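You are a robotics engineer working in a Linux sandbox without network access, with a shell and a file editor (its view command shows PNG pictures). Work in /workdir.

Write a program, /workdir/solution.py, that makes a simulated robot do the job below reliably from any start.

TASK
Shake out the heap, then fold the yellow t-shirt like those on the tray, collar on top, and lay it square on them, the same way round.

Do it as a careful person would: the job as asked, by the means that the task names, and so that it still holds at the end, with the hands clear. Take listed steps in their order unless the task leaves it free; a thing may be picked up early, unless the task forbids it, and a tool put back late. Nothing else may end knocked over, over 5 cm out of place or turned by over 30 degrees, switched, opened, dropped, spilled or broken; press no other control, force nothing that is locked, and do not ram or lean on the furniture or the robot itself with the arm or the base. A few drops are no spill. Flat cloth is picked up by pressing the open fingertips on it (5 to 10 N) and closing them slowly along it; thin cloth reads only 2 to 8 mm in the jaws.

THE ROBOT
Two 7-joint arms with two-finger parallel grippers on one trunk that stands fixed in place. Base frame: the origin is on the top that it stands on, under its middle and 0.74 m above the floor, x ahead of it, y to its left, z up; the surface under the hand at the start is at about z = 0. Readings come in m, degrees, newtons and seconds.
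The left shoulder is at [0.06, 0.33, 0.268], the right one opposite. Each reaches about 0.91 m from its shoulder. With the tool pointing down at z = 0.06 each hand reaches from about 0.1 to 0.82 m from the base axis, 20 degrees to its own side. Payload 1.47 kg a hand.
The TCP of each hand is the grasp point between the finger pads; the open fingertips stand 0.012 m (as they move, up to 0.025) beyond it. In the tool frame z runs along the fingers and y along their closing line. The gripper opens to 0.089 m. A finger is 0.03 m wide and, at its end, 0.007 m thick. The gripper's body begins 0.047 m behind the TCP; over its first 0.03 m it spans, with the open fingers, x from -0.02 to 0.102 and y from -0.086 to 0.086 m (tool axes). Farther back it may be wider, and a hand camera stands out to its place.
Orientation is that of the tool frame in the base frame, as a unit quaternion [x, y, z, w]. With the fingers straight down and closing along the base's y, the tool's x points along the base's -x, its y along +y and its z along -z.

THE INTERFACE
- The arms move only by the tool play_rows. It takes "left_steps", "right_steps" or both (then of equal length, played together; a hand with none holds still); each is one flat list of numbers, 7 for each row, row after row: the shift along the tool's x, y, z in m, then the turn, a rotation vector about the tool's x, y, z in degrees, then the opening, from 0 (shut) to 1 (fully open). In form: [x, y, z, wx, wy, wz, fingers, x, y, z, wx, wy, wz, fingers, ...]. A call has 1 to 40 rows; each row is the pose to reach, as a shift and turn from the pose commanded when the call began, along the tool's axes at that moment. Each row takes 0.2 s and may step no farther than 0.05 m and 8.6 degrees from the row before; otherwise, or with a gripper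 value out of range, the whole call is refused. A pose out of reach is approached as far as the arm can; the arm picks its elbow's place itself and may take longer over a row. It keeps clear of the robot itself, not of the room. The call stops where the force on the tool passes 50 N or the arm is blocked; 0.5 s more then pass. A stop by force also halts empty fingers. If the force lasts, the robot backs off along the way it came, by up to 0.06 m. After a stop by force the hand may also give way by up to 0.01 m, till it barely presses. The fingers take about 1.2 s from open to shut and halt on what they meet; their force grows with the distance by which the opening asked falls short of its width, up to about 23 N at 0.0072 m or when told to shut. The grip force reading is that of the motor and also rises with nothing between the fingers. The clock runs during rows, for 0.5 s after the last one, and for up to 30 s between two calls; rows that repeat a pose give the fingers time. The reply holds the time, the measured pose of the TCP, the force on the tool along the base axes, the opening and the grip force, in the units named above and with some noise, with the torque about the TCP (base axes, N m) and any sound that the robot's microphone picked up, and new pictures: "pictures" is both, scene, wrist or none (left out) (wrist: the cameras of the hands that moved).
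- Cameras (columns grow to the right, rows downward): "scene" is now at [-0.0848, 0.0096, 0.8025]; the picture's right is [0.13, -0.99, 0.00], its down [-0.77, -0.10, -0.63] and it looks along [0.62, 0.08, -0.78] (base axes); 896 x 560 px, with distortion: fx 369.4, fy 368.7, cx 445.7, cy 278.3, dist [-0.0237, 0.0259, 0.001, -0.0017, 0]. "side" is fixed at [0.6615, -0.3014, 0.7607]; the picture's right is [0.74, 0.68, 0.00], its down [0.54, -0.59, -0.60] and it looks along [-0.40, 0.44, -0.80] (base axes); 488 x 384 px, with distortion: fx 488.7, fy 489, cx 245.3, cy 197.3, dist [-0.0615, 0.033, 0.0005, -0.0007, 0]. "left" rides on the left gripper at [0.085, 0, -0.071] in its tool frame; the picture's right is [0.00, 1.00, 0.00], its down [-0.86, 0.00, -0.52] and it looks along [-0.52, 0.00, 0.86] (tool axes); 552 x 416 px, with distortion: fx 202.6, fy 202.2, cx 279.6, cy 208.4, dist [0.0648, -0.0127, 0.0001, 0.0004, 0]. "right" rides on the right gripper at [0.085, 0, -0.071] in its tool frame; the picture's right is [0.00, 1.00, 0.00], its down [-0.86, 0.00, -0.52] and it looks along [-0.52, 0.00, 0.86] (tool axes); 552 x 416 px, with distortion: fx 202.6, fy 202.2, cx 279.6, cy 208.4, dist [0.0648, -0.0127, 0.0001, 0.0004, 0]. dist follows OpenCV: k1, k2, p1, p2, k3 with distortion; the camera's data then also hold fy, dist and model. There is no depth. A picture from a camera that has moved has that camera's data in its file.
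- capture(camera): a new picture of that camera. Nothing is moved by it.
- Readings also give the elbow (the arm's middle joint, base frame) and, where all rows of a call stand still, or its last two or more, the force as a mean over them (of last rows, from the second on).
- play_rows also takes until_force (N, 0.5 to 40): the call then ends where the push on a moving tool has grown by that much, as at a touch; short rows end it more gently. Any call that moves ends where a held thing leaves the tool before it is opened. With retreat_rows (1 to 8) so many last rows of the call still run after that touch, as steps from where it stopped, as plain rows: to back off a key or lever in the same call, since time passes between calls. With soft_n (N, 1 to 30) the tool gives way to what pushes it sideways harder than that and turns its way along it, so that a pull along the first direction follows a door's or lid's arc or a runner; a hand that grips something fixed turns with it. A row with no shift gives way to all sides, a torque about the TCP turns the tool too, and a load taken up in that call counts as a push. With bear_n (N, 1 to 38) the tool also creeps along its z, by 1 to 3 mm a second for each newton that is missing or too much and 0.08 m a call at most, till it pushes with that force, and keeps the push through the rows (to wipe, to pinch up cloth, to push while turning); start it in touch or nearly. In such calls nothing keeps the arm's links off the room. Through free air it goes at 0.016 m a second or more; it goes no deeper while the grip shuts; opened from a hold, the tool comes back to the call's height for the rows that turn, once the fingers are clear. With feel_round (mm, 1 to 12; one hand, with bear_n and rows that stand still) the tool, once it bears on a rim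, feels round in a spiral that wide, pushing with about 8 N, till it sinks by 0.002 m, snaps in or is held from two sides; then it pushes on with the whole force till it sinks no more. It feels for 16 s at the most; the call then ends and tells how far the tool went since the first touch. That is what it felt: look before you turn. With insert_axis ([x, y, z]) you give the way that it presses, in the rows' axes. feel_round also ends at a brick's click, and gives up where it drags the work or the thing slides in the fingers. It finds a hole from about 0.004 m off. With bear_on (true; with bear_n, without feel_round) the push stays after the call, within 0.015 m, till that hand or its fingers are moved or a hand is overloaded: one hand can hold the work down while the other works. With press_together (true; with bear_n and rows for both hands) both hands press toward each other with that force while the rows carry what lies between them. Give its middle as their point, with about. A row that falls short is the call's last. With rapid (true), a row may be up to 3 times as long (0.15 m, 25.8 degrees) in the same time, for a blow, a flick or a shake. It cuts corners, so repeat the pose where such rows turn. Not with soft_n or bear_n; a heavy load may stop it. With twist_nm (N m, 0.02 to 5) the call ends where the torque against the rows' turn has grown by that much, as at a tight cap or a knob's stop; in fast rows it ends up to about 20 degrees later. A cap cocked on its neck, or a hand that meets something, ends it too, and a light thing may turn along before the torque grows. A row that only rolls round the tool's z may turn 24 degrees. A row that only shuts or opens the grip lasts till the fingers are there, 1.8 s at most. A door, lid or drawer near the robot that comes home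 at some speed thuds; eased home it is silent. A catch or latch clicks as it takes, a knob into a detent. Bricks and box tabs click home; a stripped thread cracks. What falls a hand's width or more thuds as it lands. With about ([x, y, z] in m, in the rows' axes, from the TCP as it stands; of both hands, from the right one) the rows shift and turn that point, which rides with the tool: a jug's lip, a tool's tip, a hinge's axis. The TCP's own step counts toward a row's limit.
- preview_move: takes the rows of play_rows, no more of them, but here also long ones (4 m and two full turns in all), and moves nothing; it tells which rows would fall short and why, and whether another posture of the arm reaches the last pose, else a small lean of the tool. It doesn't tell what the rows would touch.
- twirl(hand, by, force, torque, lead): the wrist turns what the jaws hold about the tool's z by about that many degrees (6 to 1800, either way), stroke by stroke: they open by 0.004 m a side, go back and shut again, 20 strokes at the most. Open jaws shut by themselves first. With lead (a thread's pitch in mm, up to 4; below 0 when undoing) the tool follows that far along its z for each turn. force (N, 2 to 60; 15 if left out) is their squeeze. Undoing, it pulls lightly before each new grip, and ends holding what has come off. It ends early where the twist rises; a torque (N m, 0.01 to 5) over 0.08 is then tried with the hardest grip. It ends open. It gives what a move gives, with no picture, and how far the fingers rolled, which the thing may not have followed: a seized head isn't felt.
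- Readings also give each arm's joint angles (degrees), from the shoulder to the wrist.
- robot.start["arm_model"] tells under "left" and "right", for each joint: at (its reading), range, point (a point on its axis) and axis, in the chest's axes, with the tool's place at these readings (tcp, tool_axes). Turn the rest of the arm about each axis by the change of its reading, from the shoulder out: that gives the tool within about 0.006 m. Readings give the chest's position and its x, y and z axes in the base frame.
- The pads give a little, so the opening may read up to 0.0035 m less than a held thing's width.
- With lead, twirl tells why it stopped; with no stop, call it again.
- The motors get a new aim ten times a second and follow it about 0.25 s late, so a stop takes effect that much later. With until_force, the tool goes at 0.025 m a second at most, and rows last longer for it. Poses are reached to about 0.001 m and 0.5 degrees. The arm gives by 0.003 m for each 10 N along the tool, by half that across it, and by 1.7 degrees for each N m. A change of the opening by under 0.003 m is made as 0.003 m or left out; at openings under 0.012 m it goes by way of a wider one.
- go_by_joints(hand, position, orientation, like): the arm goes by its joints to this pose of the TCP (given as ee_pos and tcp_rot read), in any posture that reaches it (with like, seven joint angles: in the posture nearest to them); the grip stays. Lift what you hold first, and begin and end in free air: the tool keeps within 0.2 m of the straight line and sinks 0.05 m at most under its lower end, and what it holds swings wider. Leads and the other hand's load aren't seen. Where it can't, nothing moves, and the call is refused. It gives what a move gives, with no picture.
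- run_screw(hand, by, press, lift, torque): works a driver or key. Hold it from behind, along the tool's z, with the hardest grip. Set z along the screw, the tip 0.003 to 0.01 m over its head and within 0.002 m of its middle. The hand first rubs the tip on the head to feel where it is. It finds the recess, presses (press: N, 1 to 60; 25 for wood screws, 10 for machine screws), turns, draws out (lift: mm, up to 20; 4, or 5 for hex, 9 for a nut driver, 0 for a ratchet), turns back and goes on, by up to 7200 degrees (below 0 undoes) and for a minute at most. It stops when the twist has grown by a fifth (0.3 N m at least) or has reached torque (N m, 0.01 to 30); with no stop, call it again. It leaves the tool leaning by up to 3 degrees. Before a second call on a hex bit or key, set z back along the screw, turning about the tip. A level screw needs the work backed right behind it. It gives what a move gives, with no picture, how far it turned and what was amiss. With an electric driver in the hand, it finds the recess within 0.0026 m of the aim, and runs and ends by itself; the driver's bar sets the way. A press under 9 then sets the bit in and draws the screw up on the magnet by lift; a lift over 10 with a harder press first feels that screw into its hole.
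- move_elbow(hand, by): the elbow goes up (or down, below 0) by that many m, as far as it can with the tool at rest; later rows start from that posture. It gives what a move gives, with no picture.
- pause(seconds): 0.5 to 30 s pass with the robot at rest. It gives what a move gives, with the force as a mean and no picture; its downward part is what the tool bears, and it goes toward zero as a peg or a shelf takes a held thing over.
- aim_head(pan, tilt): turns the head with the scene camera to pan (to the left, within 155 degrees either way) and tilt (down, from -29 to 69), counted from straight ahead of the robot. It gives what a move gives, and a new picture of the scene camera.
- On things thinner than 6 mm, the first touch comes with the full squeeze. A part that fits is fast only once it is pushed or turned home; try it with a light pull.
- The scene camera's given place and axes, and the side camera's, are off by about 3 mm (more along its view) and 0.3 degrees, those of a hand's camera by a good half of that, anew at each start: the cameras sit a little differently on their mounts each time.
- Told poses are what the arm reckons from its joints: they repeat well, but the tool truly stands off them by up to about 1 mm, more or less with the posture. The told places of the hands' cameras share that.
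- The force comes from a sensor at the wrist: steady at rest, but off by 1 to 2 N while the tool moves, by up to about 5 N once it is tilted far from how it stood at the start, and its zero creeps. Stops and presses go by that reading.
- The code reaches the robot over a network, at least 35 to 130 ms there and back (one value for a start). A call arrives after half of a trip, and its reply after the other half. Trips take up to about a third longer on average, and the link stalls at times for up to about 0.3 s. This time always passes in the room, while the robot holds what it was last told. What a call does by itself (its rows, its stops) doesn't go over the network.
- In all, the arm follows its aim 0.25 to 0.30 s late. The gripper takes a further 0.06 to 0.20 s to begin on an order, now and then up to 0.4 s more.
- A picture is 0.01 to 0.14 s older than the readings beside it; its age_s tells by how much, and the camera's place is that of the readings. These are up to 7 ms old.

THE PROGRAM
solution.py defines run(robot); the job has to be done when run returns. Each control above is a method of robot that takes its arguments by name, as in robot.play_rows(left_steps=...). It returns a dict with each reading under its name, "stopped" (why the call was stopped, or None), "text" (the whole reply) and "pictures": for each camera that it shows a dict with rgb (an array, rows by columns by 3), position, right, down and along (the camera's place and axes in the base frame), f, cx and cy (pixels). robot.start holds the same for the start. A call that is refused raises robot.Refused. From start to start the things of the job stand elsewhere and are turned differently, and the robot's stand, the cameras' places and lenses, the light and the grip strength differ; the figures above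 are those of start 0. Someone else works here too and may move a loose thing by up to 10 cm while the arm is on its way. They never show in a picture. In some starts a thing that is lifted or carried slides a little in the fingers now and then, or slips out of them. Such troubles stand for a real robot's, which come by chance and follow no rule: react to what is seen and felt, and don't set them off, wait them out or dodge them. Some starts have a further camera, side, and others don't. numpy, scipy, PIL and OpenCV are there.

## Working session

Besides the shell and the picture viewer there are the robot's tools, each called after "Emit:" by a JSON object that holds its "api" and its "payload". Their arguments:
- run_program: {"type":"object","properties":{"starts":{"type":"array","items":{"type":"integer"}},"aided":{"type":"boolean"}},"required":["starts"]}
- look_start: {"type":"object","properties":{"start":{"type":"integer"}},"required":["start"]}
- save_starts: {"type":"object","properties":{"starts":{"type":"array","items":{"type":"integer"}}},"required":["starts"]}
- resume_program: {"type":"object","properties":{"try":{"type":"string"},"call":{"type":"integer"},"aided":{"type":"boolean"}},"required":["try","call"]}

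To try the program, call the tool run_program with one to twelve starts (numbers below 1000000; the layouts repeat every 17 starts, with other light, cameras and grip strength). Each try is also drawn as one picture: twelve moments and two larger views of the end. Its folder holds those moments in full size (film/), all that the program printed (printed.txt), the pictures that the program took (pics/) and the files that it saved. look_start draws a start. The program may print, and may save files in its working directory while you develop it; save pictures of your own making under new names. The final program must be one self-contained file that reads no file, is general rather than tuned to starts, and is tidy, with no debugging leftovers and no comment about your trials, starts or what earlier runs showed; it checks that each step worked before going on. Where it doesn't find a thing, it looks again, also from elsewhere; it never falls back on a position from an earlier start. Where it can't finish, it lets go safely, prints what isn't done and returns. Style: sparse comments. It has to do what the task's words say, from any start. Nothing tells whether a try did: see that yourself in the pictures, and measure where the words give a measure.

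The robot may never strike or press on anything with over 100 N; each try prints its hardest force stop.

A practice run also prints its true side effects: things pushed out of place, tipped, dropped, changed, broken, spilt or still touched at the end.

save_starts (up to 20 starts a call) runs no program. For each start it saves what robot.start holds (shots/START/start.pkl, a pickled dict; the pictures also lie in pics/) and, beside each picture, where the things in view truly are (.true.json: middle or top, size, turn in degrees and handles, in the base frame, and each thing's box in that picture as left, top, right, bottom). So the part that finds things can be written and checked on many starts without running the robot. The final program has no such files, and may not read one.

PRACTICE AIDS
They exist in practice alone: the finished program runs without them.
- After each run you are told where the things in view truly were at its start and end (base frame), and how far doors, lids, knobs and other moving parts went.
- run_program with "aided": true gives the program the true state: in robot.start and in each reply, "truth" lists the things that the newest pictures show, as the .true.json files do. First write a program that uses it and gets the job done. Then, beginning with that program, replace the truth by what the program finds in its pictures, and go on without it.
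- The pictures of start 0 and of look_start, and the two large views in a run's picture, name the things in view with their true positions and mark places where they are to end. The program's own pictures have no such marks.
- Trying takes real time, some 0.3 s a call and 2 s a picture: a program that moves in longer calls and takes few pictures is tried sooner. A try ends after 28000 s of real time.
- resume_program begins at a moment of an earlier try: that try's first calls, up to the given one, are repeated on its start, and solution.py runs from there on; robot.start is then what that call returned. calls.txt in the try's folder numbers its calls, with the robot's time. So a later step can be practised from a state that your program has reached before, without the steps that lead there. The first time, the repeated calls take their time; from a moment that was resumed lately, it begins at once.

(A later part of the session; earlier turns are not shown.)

```bash
cd /workdir && sed -n 1,330p src/i_job.py
```

```text
# ---------------------------------------------------------------- the job

ATTEMPTS, ROUNDS, PATIENCE = 5, 14, 2400
PATIENCE = 760  # DEV
PILE_TOP = 0.049
WORK_SPOT = np.array([0.35, 0.0])
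HALVING = [(-0.144, 0.28), (-0.144, 0.237), (-0.084, 0.208), (0.006, 0.13), (0.076, 0.052), (0.105, 0.016)]
TUCKING = np.array([(-0.055, 0.39), (-0.06, 0.33), (-0.135, 0.262), (-0.215, 0.197), (-0.15, 0.165), (-0.08, 0.075),
                    (-0.03, 0.032), (0, 0.015)])
HALVED_HALF, PACKET_HALF = np.array([0.125, 0.2]), np.array([0.122, 0.108])


def trailing(length, top):
    return [(-length, top), (-0.7 * length, 0.72 * min(top, 1.05 * length)), (0, 0.014)]


def outline(half, place):
    return placed(patch(-half[0], *half), place)


class Tuck(Carry):
    """Lifts the halved shirt along one side fold and lays it down there and back, so that both sides end underneath."""

    def __init__(self, points, centre, start=0.0, onto=0.0):
        side = np.sign(local(points[0], centre)[1])
        outward = bearing(points[0] - points[1]) + 90 * side
        super().__init__(points, [outward + np.array([0, 25, -25])] * 2, outward, TUCKING + [0, onto],
                         patch(-0.215, 0.02, 0.13), height=start + 0.01, gap=norm(points[0] - points[1]) + 0.005,
                         rise=0.3, leeway=MODEST, on_tray=onto > 0, opening=PINCH_OPENING if onto else 0.65, reluctance=60)
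        self.centre, self.turn = np.array([-0.088, local(centre, self.start)[1]]), -90 * side

    def landing(self, places):
        """Where the shirt comes to lie if the hands let go at these places."""
        return at(placed([self.centre], places)[..., 0, :], places[..., 2] + self.turn)

    def release(self, landing):
        ahead = landing[2] - self.turn
        return np.r_[landing[:2] - turned(self.centre, ahead), ahead]


class Job:
    def __init__(self, robot):
        self.robot = robot
        chest = np.array(robot.start["chest position"], float)
        shoulders = {hand: chest + [0.06, SIDE[hand] * 0.33, 0] for hand in HANDS}
        self.room = Room(shoulders, *self.find_back_wall())
        self.arms = Arms(robot, self.room)
        self.places = self.expected = self.watched = self.top = self.overlaid = None
        self.misses = 0
        self.stands, self.rim_offsets = [], collections.deque([0, 0.0035, -0.0035])

    # Looking

    def find_back_wall(self):
        for pan in (None, 0, 35, -35):
            reply = self.robot.start if pan is None else self.robot.aim_head(pan=pan, tilt=55)
            clarity, facing, depth = find_table_edge(reply["pictures"]["scene"], np.arange(-21, 68, 1.5), (0.25, 1.1))
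            log("wall", float(clarity), float(facing), float(depth))  # DEV
            if clarity > 0.1:
                return facing, depth
        raise Hopeless("the table's back edge was not found")

    def picture(self, camera):
        reply = self.robot.capture(camera=camera)
        log("  picture", camera, [(t["name"][:6], t.get("own_corners"), t.get("neck"), t.get("lies_open"), t.get("top_z"), t["centre"], t.get("yaw")) for t in reply.get("truth") or [] if "towel" not in t["name"]])  # DEV
        return reply["pictures"][camera]

    def close_look(self, points):
        hand, pose = viewing_pose(self.room, self.arms.rest, points)
        self.arms.make_way([hand])
        self.arms.travel({hand: pose}, opening=1.0)
        return self.picture(hand)

    def look_at_tray(self, guess, height=PILE_TOP - 0.004):
        """Finds the tray and the pile on it; tells whether they are there."""
        for attempt in range(3):
            corners = placed(TRAY_CORNERS * (1 + 0.2 * attempt), np.r_[guess, self.room.facing][:3])
            picture = self.close_look(at(corners, 0.02))
            view = View(picture, guess, 0.3, height)
            for mask in view.blobs(least=0.015):
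                bunting, flags = find_bunting(view, mask)
                if flags.mean() < 0.8 or norm(bunting[:2] - guess[:2]) > 0.1:
                    continue
                tray, sides = find_tray(picture, bunting)
                log("tray", tray, sides, "bunting", bunting, flags)  # DEV
                if well_seen(sides):
                    top = Folded(Region(mask, view.origin, view.cell), bunting).place
                    self.room.tray, self.top = tray, 0.6 * wrap(carried(top, tray, np.zeros(3)))
                    log("pile", self.top)  # DEV
                    return True
            if not view.blobs():
                return False
            guess = min((view.points[mask].mean(0) for mask in view.blobs()), key=lambda p: norm(p - guess[:2]))
        return False

    def pile(self):
        return carried(self.top, np.zeros(3), self.room.tray)

    def find_tray_again(self):
        if not self.look_at_tray(self.room.tray):
            raise Hopeless("the tray is no longer seen")

    def survey(self):
        room = self.room
        self.arms.draw_in()
        pictures = [self.robot.aim_head(pan=pan, tilt=60)["pictures"]["scene"] for pan in (-100, -55, 0)]
        right, front = (max(find_table_edge(picture, [room.facing - turn], depths) for picture in pictures)
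                        for turn, depths in ((90, (0.6, 1.3)), (180, (0.55 - room.depth, 1.0 - room.depth))))
        log("edges", np.array(right), np.array(front))  # DEV
        room.right_end = right[2] if right[0] > 0.05 else room.right_end
        room.front = -front[2] if front[0] > 0.05 else room.front
        room.note_blind_spots(np.array(pictures[-1]["position"]), self.arms.rest)
        self.places = places_on_table(room)
        views = [View(picture, (0.3, -0.25), 0.7, 0.04, 0.004) for picture in pictures]
        spots = [view.points[mask].mean(0) for view in views for mask in view.blobs(self.off_table(view), 0.002)]
        log("spots", np.array(spots))  # DEV
        around = [room.shoulders["right"][:2] + 0.28 * heading(azimuth) for azimuth in (-70, -120, -20)]
        rightmost = sorted(spots, key=lambda spot: spot[1])
        if not any(self.look_at_tray(spot) for spot in rightmost[:1] + around + rightmost[1:]):
            raise Hopeless("the tray with the folded shirts was not found")

    def off_table(self, view):
        return view.points @ self.room.normal > self.room.depth + 0.1

    def tray_cover(self, view):
        return view.covered(np.vstack([at(placed(TRAY_CORNERS, self.room.tray), 0),
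                                       at(placed(TRAY_CORNERS * [0.9, 1], self.room.tray), PILE_TOP + 0.004)]))

    def cloth_in(self, view):
        """The shirt's silhouette, the place of its print and how well each flag of that is seen."""
        masks = view.blobs(self.off_table(view) | self.tray_cover(view))
        if self.expected is None:
            masks = sorted(masks, key=lambda mask: norm(view.points[mask].mean(0) - self.room.tray[:2]) < 0.2)
        else:
            masks = sorted(masks, key=lambda mask: norm(view.points[mask] - self.expected).min() > 0.1)
        if not masks:
            return None
        region = Region(masks[0], view.origin, view.cell)
        bunting, flags = find_bunting(view, masks[0])
        log("cloth", region.centre, "area", region.area / SHIRT_AREA, "bunting", bunting, flags)  # DEV
        self.expected, self.watched = region.centre, view
        return region, bunting, flags

    def look(self):
        """The shirt's silhouette from the head and its print, as far as they show."""
        self.arms.park()
        if self.arms.reading["t"] > PATIENCE:
            raise Hopeless("the shirt is still not folded after a long time")
        for pan in (None, -40, 35, 0):
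            picture = self.picture("scene") if pan is None else self.robot.aim_head(pan=pan, tilt=60)["pictures"]["scene"]
            found = self.cloth_in(View(picture, (0.35, -0.15), 0.65, 0.004, 0.0025))
            if found:
                region, bunting, flags = found
                return region, bunting if flags.mean() > 0.55 else None
        return None, None

    def look_at_folded(self, place, half, height):
        for margin in (0.02, 0.08):
            view = View(self.close_look(at(outline(half + margin, place), height)), place, 0.4, height)
            found = self.cloth_in(view)
            if found is None:
                break
            region, bunting, flags = found
            if norm(region.centre - place[:2]) < 0.04 or margin > 0.02:
                if np.sort(flags)[1] < 0.6:
                    break
                shirt = Folded(region, bunting)
                log("oblong", shirt.place, "size", shirt.length, shirt.width, "bulge", shirt.bulge, "off", shirt.off_centre, "skew", shirt.skew)  # DEV
                return shirt
            place = np.r_[region.centre, place[2]]
        raise Setback("the folded shirt does not show its print")

    def has_moved(self, region):
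        """Whether cloth now shows where there was bare wood beside the shirt."""
        view = View(self.picture("scene"), region.centre, 0.42, 0.012, 0.004)
        was_bare = self.watched.values(ndimage.binary_erosion(self.watched.wood, iterations=3), view.points) > 0.5
        beside = np.abs(region.distance(view.points) - 0.08) < 0.055
        new = view.yellow & was_bare & beside & ~self.tray_cover(view) & ~self.off_table(view)
        log("  new cloth", new.sum() * view.cell ** 2 * 1e4)  # DEV
        return new.sum() * view.cell ** 2 > 0.0012

    # Choosing a hold

    def choose(self, options, tries=24):
        """The best of these carries, each given with a penalty, extra costs of places and a follow-up cost."""
        best = None
        for penalty, carry, extra, follow_up in sorted(options, key=lambda option: option[0]):
            if best is None or penalty + 1 < best.cost:
                choice = carry.choose(self.room, self.arms.rest, self.places, extra, follow_up, tries)
                best = cheapest([best, choice and choice._replace(cost=choice.cost + penalty)])
        return best

    def pair_effort(self, points):
        return pair_effort(self.room, placed(points, self.places))

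    def pinch_cost(self, points, closing):
        """The cost of pinching these two points of what is laid down, as a function of its place."""
        def cost(place):
            return min(Plan(self.room, {hand: pinching_way(point, 0.008, place[2] + closing + 90)
                                        for hand, point in zip(hands, placed(points, place))},
                            {hand: [0, 180] for hand in HANDS}).cost for hands in (HANDS, HANDS[::-1]))
        return cost

    def hang_by_middle(self, region, height):
        point = region.points[region.distance(region.points[::20]).argmin() * 20]
        point = point - 0.4 * height * unit(point - HEAD_POST[1, :2])
        return self.choose([(0, Carry(point, [[0, 45, 90, 135]], 0, trailing(0.5, 0.5), patch(-0.5, 0, 0.09), height=height,
                                      opening=1.0 if height > 0.05 else WIDE_PINCH),
                             self.pair_effort([[-0.46, 0], [-0.02, 0]]), None)])

    def tip_grip(self, region, tip):
        """Where and along which lines to pinch a tip; deeper after a miss, and where its height makes it seem longer."""
        outward = region.tip_bearing(tip)
        depth = 0.016 + 0.01 * (self.misses > 0) + 0.0175 * max((tip - HEAD_POST[1, :2]) @ heading(outward), 0)
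        return tip - depth * heading(outward), [outward, outward + 90, self.room.facing + 90]

    def hang_by_tip(self, region, tip):
        """One hand lets the shirt hang and lays it out long, its lowest tip trailing."""
        point, closings = self.tip_grip(region, tip)
        return self.choose((8 * (0.6 - length), Carry(point, [closings], 0, trailing(length, 0.56), patch(-length, 0, 0.09),
                                                      opening=WIDE_PINCH if self.misses else PINCH_OPENING),
                            self.pair_effort([[0.04 - length, 0], [-0.02, 0]]), None) for length in (0.6, 0.54))

    def hang_by_ends(self, region, ends, bearings_tried):
        """Both hands take two far tips; the shirt falls open along the line between them."""
        points, closings = zip(*(self.tip_grip(region, end) for end in ends))
        footprint = patch(-0.33, 0.01, 0.27)
        footprint[:, 1] *= 1 + 1.1 * footprint[:, 0]
        next_hold = sum(self.pair_effort([[-0.29, 0], [-0.02, end]]) for end in (0.25, -0.25)) / 2
        next_hold += sum(0.7 * (np.abs(wrap(self.places[:, 2] - tried)) < 40) for tried in bearings_tried)
        return self.choose(
            (15 * (0.36 - length), Carry(points, closings, bearing(points[0] - points[1]) + side, [(-length, 0.4)] + trailing(length, 0.31),
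                                         footprint, gap=0.54, opening=WIDE_PINCH if self.misses else PINCH_OPENING),
             next_hold, self.pinch_cost([[0.025, 0.26], [0.025, -0.26]], 90))
            for side, length in itertools.product((90, -90), (0.36, 0.3, 0.24)))

    def hang_by_side(self, fit, previous, sure_of_face):
        """Both hands take a shoulder and the hem corner below it, to lay the shirt flat, turned over or not."""
        options = []
        held, overlaid = fit.last_held(previous)
        for side, over in itertools.product((1, -1), (False, True)):
            found = fit.side_grips(side)
            if found is None or (side == overlaid and not over):
                continue
            points, error = found
            outward = bearing(points[0] - points[1]) + 90 * side
            wrong_face = (over == (fit.bunting is not None)) * (6 if sure_of_face else 1.5)
            flap = over and side != overlaid
            next_hold, closing = ([[-0.01, 0], [-0.29, 0]], 90) if not wrong_face else ([[-0.045, 0.205], [-0.045, -0.205]], 0)
            options += [(error + wrong_face + 2 * (side == held) + (450 if flap else 350) * (0.39 - length) ** 2,
                         Carry(points, [outward + np.array([0, 35, -35, 70, -70])] * 2, outward + 180 * over,
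                               [(-length, 0.43)] + trailing(length, 0.37), patch(-length, 0.02, 0.24), gap=0.425,
                               leaves_flap=flap),
                         self.pair_effort(next_hold), self.pinch_cost(next_hold, closing)) for length in (0.39, 0.35, 0.31, 0.27, 0.23)]
        return self.choose(options)

    def hang_by_waist(self, fit, narrowest):
        """Both hands take the side edges half way down, to lay the shirt down folded in half, chest up."""
        points = fit.waist_grips(narrowest)
        if points is None:
            return None
        collar = bearing(points[1] - points[0]) - 90
        carry = Carry(points, [[collar]] * 2, collar + 180, HALVING, patch(-0.125, 0.125, 0.18),
                      gap=norm(points[0] - points[1]) + 0.005, rise=0.15, leeway=MODEST, pace=0.035)
        holds = [[[-0.08, y], [0.1, y]] for y in (SIDE_FOLD, -SIDE_FOLD)]
        return self.choose([(0, carry, sum(map(self.pair_effort, holds)) / 2,
                             lambda place: min(self.pinch_cost(hold, 90)(place) for hold in holds))])

    def next_hold(self, region, bunting, history):
        """What to do next with a shirt that looks like this, and how."""
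        last, previous = history[-1] if history else (None, None)
        spreads = sum(1 for _ in itertools.takewhile(lambda step: step[0] == "side", reversed(history)))
        bearings = previous.place[2] + np.array([90 * previous.carry.sides[0], 0]) if spreads else None
        fit = ShirtFit(region, bunting, bearings) if region.area > 0.42 * SHIRT_AREA else None
        ends = region.ends()
        log("fit", fit and fit.shape, fit and fit.error, "length", norm(ends[0] - ends[1]))  # DEV
        known = fit and fit.error < (1.25 if spreads else 0.85) and last != "tip"
        if known and spreads and bunting is not None and region.area > 0.8 * SHIRT_AREA and fit.error < 0.8:
            self.overlaid = fit.last_held(previous)[1]
            yield "waist", self.hang_by_waist(fit, 0.304 if spreads == 1 else 0.285)
        if known and spreads < 5:
            yield "side", self.hang_by_side(fit, previous if spreads else None, spreads and region.area > 0.75 * SHIRT_AREA)
        repeated = [step[0] for step in history[-2:]] == ["ends"] * 2
        if norm(ends[0] - ends[1]) > 0.47 and (last == "tip" or known) and not repeated:
            yield "ends", self.hang_by_ends(region, fit.diagonal() if known else ends,
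                                            [choice.place[2] for kind, choice in history if kind == "ends"])
        if last is None and region.area < 0.25 * SHIRT_AREA:
            yield "heap", self.hang_by_middle(region, 0.055)
        trail = placed([previous.carry.profile[0] * [1, 0]], previous.place)[0] if last in ("heap", "tip") else WORK_SPOT
        tips = sorted(ends, key=lambda end: norm(end - trail))
        apart = segment_distance(region.outline, *ends)
        if last == "ends" and apart.max() > 0.1:
            tips.insert(0, region.outline[apart.argmax()])
        for tip in tips:
            yield "tip", self.hang_by_tip(region, tip)
        yield "middle", self.hang_by_middle(region, 0.02)

    # Handling

    def perform(self, choice, region, widest=None, shake=False):
        if choice is None:
            raise Setback("the hands cannot reach the shirt as it lies")
        arms, carry, hands, plan = self.arms, choice.carry, choice.hands, choice.plan
        log("carry", hands, "from", carry.points, "to", choice.place, "travel", carry.profile[0, 0], "cost", choice.cost, plan.cost)  # DEV
        arms.approach({hand: plan.pose(hand, HOVER) for hand in hands}, carry.opening)
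        if region and self.has_moved(region):
            raise Missed("the shirt was moved")
        arms.play(plan.leg(HOVER, PINCH, hands))
        if carry.opening == 1:
            arms.set_opening(hands, 0.0)
        else:
            arms.pinch(hands)
        if not all(map(arms.holds, hands)):
            arms.set_opening(hands, carry.opening)
            arms.play({hand: plan.pose(hand, HOVER) for hand in hands})
            raise Missed("the fingers caught no cloth")
        arms.play(plan.leg(PINCH, HANG, hands), step=carry.pace)
        arms.check_hold(hands)
        if widest:
            arms.stretch(widest)
        if shake:
            arms.shake(hands)
        arms.check_hold(hands)
        self.picture("scene")  # DEV
        laying, down = carry.plan_laying(self.room, arms.poses(), hands, choice.place), len(carry.profile)
        arms.play(laying.leg(0, down, hands), step=0.03)
        arms.check_hold(hands)
        arms.set_opening(hands, 0.35)
```

```bash
cd /workdir && sed -n 330,600p src/i_job.py
```

```text
        arms.set_opening(hands, 0.35)
        arms.play(laying.leg(down, down + 1, hands))
        self.expected = placed(carry.footprint, choice.place).mean(0)

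    def find_haul(self, goal, keep_clear):
        """Straight to the goal, else by way of a place where the tray has stood or of one nearby."""
        room, rest = self.room, self.arms.rest
        nearby = [carried(np.array([shift, 0, turn]), np.zeros(3), room.tray) for shift in (-0.1, 0.1) for turn in (0, 30, -30)]
        for tightest, stop in itertools.product((0.8, 1.1, 1.4), [goal] + self.stands + nearby):
            if stop is goal or not is_near(stop, room.tray, 0.03, 10) and plan_haul(room, rest, stop, goal, keep_clear, tightest):
                haul = plan_haul(room, rest, room.tray, stop, keep_clear, tightest)
                if haul:
                    return haul
        return None

    def slide_tray(self, goal, keep_clear=None, tolerance=0.015):
        """Slides the tray by its rim till it stands at the goal."""
        self.stands.append(self.room.tray)
        for _ in range(8):
            haul = None if is_near(self.room.tray, goal, tolerance, 330 * tolerance) else self.find_haul(goal, keep_clear)
            if haul is None:
                break
            log("haul", haul.hand, haul.end, self.room.tray, goal, haul.cost, float(prying(haul.path, haul.end)))  # DEV
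            try:
                self.arms.approach({haul.hand: haul.plan.pose(haul.hand, 0)}, RIM_OPENING)
                self.check_rim(haul.hand, haul.end)
                if is_near(self.room.tray, haul.path[0], 0.02, 6):
                    self.drag(haul)
                    self.check_rim(haul.hand, haul.end)
            except Setback as trouble:
                log("setback", str(trouble))  # DEV
                self.arms.withdraw()
        if not is_near(self.room.tray, goal, 0.04, 20):
            raise Setback("the tray could not be slid to its place")

    def drag(self, haul):
        arms, room, hand, plan = self.arms, self.room, haul.hand, haul.plan
        seen, planned = rim_way(np.array([room.tray, haul.path[0]]), haul.end)
        shift = np.r_[(seen - planned)[:3] + at(self.rim_offsets[0] * unit(seen[4:6]), 0), 0, 0, 0]
        arms.play({hand: plan.leg(0, 1, [hand])[hand] + shift}, step=0.03)
        arms.play({hand: plan.pose(hand, 2) + shift}, until_force=6)
        if arms.pose(hand)[2] < RIM_HEIGHT + 0.003:
            arms.set_opening([hand], 0.0)
        if 0.002 < arms.reading[hand + "_gripper_width"] < 0.012:
            with contextlib.suppress(Setback):
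                arms.play(plan.leg(2, len(haul.path) + 1, [hand]), step=0.012)
            room.tray = haul.path[norm(rim_way(haul.path, haul.end)[:, :3] - arms.pose(hand)[:3]).argmin()]
        else:
            self.rim_offsets.rotate(-1)
        arms.set_opening([hand], RIM_OPENING)
        ways = [rim_approach(arms.pose(hand), slant)[::-1] for slant in (1, 0.5, 0)]
        arms.play({hand: min(ways, key=lambda way: max(room.arm_strain(hand, room.posture(hand, way)).max(), 1))}, step=0.03)

    def check_rim(self, hand, end):
        """Corrects the tray's place by the camera of the hand that hovers over one of its ends."""
        seen, sides = find_tray(self.picture(hand), self.room.tray)
        log("rim", seen, local(seen, self.room.tray), sides)  # DEV
        if sides[int(end < 0)] > 0.35:
            self.room.tray = seen
        else:
            self.find_tray_again()

    # The steps

    def slide_tray_aside(self, region):
        """Slides the tray away if it stands where the shirt is to be spread; tells whether that place is free."""
        room = self.room
        if box_distance(WORK_SPOT, room.tray, TRAY_HALF) > 0.33:
            return True
        turns = np.abs(wrap(self.places[:, 2] - (self.stands + [room.tray])[0][2]))
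        places = self.places[(turns < 70) & (norm(self.places[:, :2] - WORK_SPOT) > 0.5) & (self.places[:, 1] < 0)]
        costs = (price(room.crowding(placed(TRAY_EDGE, places), tray=False).max(-1)) + (wrap(places[:, 2] - room.tray[2]) / 60) ** 2
                 + 12 * short_of(norm(placed(TRAY_EDGE, places) - WORK_SPOT).min(-1), 0.48)
                 + norm(places[:, :2] - room.tray[:2]))
        known = [stand for stand in self.stands if box_distance(WORK_SPOT, stand, TRAY_HALF) > 0.33]
        for place in known + list(places[np.argsort(costs)[:30:2]]):
            if plan_haul(room, self.arms.rest, room.tray, place, region.outline[::8]):
                self.slide_tray(place, region.outline[::8], 0.035)
                return True
        return False

    def put_shirt_aside(self, region):
        """Lifts the shirt from wherever it is, even from the pile, and sets it down away from the tray."""
        tray = self.room.tray
        gaps = box_distance(region.outline, tray, TRAY_HALF) if region else np.zeros(1)
        if gaps.max() > 0.1:
            tip = region.outline[gaps.argmax()]
            point, height = tip - 0.025 * heading(region.tip_bearing(tip)), 0.008
        else:
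            point, height = tray[:2] + (0.05 * unit(region.centre - tray[:2]) if region else 0), PILE_TOP + 0.01
        carry = Carry(point, [[0, 45, 90, 135]], 0, [(0, 0.52), (0, 0.08)], patch(-0.12, 0.12, 0.12), height=height, rise=0.3,
                      opening=WIDE_PINCH)
        nearness = 10 * short_of(box_distance(self.places, tray, TRAY_HALF), 0.25) + 5 * short_of(self.places[:, 1], 0.1)
        self.perform(self.choose([(0, carry, nearness, None)]), None)

    def make_room(self, handled):
        """Sees to it that the shirt lies on the table, with room around it to be spread."""
        for _ in range(3):
            region = self.look()[0]
            if region is None and not handled:
                raise Hopeless("the shirt is nowhere to be seen")
            on_tray = region is None or region.distance(self.watched.points[self.tray_cover(self.watched)]).min() < 0.008
            if not (on_tray and handled) and self.slide_tray_aside(region):
                return
            try:
                self.put_shirt_aside(region)
            except Setback as trouble:
                log("setback", str(trouble))  # DEV
                self.arms.withdraw()

    def shake_out_and_halve(self):
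        """Works on the shirt till it lies flat and face up, then folds it in half."""
        history, self.misses = [], 0
        for _ in range(ROUNDS):
            region, bunting = self.look()
            if region is None:
                break
            steps = (step for step in self.next_hold(region, bunting, history) if step[1])
            kind, choice = [(None, None), *itertools.islice(steps, self.misses // 2 + 1)][-1]
            log("step", kind)  # DEV
            try:
                if kind == "waist":
                    self.perform(choice, region, choice.carry.span + 0.03)
                    return choice.place + [0, 0, 180]
                self.perform(choice, region, {"ends": 0.59, "side": 0.48}.get(kind), shake=True)
                history, self.misses = history + [(kind, choice)], 0
            except Setback as trouble:
                log("setback", str(trouble))  # DEV
                self.arms.withdraw()
                self.misses += 1
                if not isinstance(trouble, Missed):
                    history, self.misses, self.expected = history + [("middle", choice)], 0, None
        raise Setback("the shirt could not be shaken out flat")

    def plan_stacking(self, tuck, shirt, tries=24):
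        """Where the tray has to stand for this carry to lay the shirt from its place on the pile."""
        room, trays = self.room, tuck.landing(self.places)
        turns = np.abs(wrap(trays[:, 2] - room.tray[2]))
        kept = (turns < 150) & (np.abs(wrap(trays[:, 2] - shirt[2])) < 110) & (box_distance(trays, shirt, PACKET_HALF) > 0.13)
        edges = placed(TRAY_EDGE, trays[kept])
        extra = (price(strain(box_distance(edges, shirt, PACKET_HALF).min(-1), 0.05, 0.02)) + (turns[kept] / 120) ** 2
                 + price(room.crowding(edges, tray=False).max(-1)) + norm(trays[kept, :2] - room.tray[:2]))

        def hauling(place):
            haul = plan_haul(room, self.arms.rest, room.tray, tuck.landing(place), outline(PACKET_HALF, shirt))
            return 10 * haul.cost if haul else INFEASIBLE

        return tuck.choose(room, self.arms.rest, self.places[kept], extra, hauling, tries)

    def fold_sides(self, place):
        """Folds both sides of the halved shirt under; tells where it then lies."""
        shirt = self.look_at_folded(place, HALVED_HALF, 0.01)
        if not (0.222 < shirt.length < 0.262 and abs(shirt.skew) < 8 and np.abs(shirt.sides[1:4]).min() > 0.13):
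            raise Setback("the shirt is not folded in half neatly")
        options = []
        for side in (1, -1):
            tuck = Tuck(shirt.grips(side), shirt.place)
            sleeve_hidden = (side * shirt.sides).max() < 0.18
            hold = np.array([[0.005, -0.088 * side], [0.005, 0.088 * side]])

            def stacking(place, tuck=tuck, hold=hold):
                packet = tuck.landing(place)
                choice = self.plan_stacking(Tuck(placed(hold, place), packet, onto=PILE_TOP), packet, 12)
                return min(20 * choice.cost, INFEASIBLE - 1) if choice else INFEASIBLE

            leaves_room = -2 * np.clip(norm(tuck.landing(self.places)[:, :2] - self.room.tray[:2]), 0, 0.75)
            options.append((1.5 * sleeve_hidden + 4 * (side == self.overlaid) - 2, tuck, self.pair_effort(hold) + leaves_room, stacking))
        choice = self.choose(options) or self.choose(options, tries=80)
        self.perform(choice, shirt.region)
        return choice.carry.landing(choice.place)

    def onto_pile(self, tucks, aim):
        return cheapest(tuck.choose(self.room, self.arms.rest, tuck.release(aim)[None]) for tuck in tucks)

    def stack(self, place):
        """Slides the tray to where both hands reach it and lays the folded shirt on the pile."""
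        for _ in range(3):
            packet = self.look_at_folded(place, PACKET_HALF, 0.018)
            sides = [side for side in (1, -1) if abs(packet.edge(side).mean() - 0.112) < 0.021 and np.ptp(packet.edge(side)) < 0.025]
            if not (0.222 < packet.length < 0.264 and 0.16 < packet.width < 0.26 and sides):
                raise Setback("the shirt is not folded to the size of the others")
            place = packet.place
            tucks = [Tuck(packet.grips(side), place, onto=PILE_TOP) for side in sides]
            if self.onto_pile(tucks, self.room.tray):
                self.find_tray_again()
                choice = self.onto_pile(tucks, self.pile())
                if choice:
                    self.perform(choice, packet.region)
                    return packet, choice.carry
            choice = cheapest(self.plan_stacking(tuck, place) for tuck in tucks)
            if choice is None:
                break
            self.slide_tray(choice.carry.landing(choice.place), outline(PACKET_HALF, place))
        raise Setback("there is no room for the tray beside the folded shirt")

    def inspect(self, packet, slack=0.0):
        """Where the print of the shirt on the pile is, and whether the shirt lies square there."""
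        picture = self.close_look(at(outline(PACKET_HALF + 0.025, self.pile()), 0.06))
        tray, sides = find_tray(picture, self.room.tray, 0.015)
        self.room.tray = tray if well_seen(sides) else self.room.tray
        pile = self.pile()
        view, above = (View(picture, pile, 0.3, PILE_TOP + height) for height in (0.015, 0.03))
        if not (view.blobs() and above.blobs()):
            raise Setback("the shirt is not seen on the pile")
        bunting, flags = find_bunting(above, above.blobs()[0])
        if flags.min() < 0.6:
            raise Setback("the shirt on the pile does not show its print")
        reach = np.abs(np.percentile(local(view.points[view.blobs()[0]], pile), [0.3, 99.7], axis=0)).max(0)
        along, across = local(carried(packet.place, packet.bunting, bunting), pile)[0], local(bunting, pile)[1]
        turn = wrap(bunting[2] - pile[2])
        log("stacked", "reach", reach - PACKET_HALF, "along", along, "across", across, "turn", turn, "flags", flags.min(), sides)  # DEV
        return bunting, ((reach < PACKET_HALF + 0.016 + slack).all() and abs(across) < 0.018 + slack and abs(turn) < 7 + 400 * slack
                         and abs(along) + abs(packet.length / 2 - PACKET_HALF[0]) < 0.02 + slack)

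    def square_up(self, packet, tuck):
        """Lays the shirt on the pile anew till it is square on it."""
        for retries in (2, 1, 0):
            bunting, square = self.inspect(packet)
            if square:
                return
            if retries:
                grips = placed(local(tuck.points, packet.bunting), bunting)
                again = Tuck(grips, carried(packet.place, packet.bunting, bunting), start=PILE_TOP, onto=PILE_TOP)
                self.perform(self.onto_pile([again], self.pile()), None)
        raise Setback("the shirt does not lie square on the pile")

    def patiently(self, step, place):
        """Repeats a step in which the shirt was not taken up."""
        for _ in range(3):
            try:
                return step(place)
            except Missed as trouble:
                log("setback", str(trouble))  # DEV
                self.arms.withdraw()
        raise Setback("the folded shirt could not be taken up")

    def work(self):
        self.survey()
        for attempt in range(ATTEMPTS):
            try:
                self.make_room(handled=attempt > 0)
                place = self.patiently(self.fold_sides, self.shake_out_and_halve())
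                packet, tuck = self.patiently(self.stack, place)
                self.square_up(packet, tuck)
                self.put_tray_back()
                if self.inspect(packet, slack=0.005)[1]:
                    return
            except Setback as trouble:
                log("setback", str(trouble))  # DEV
                self.arms.withdraw()
            self.expected = None
        raise Hopeless("the shirt is not folded neatly on the pile")

    def put_tray_back(self):
        try:
            if self.stands and not is_near(self.room.tray, self.stands[0], 0.025, 12):
                self.slide_tray(self.stands[0])
        except Setback:
            raise Hopeless("the tray is not back in its place")


def run(robot):
    job = Job(robot)
    for step in (job.work, job.put_tray_back, job.arms.park):
        try:
            step()
        except (Hopeless, Setback) as reason:
            print("Not done:", reason)
            log("NOT DONE", str(reason))  # DEV
            job.arms.withdraw()
    job.picture("scene")  # DEV
```

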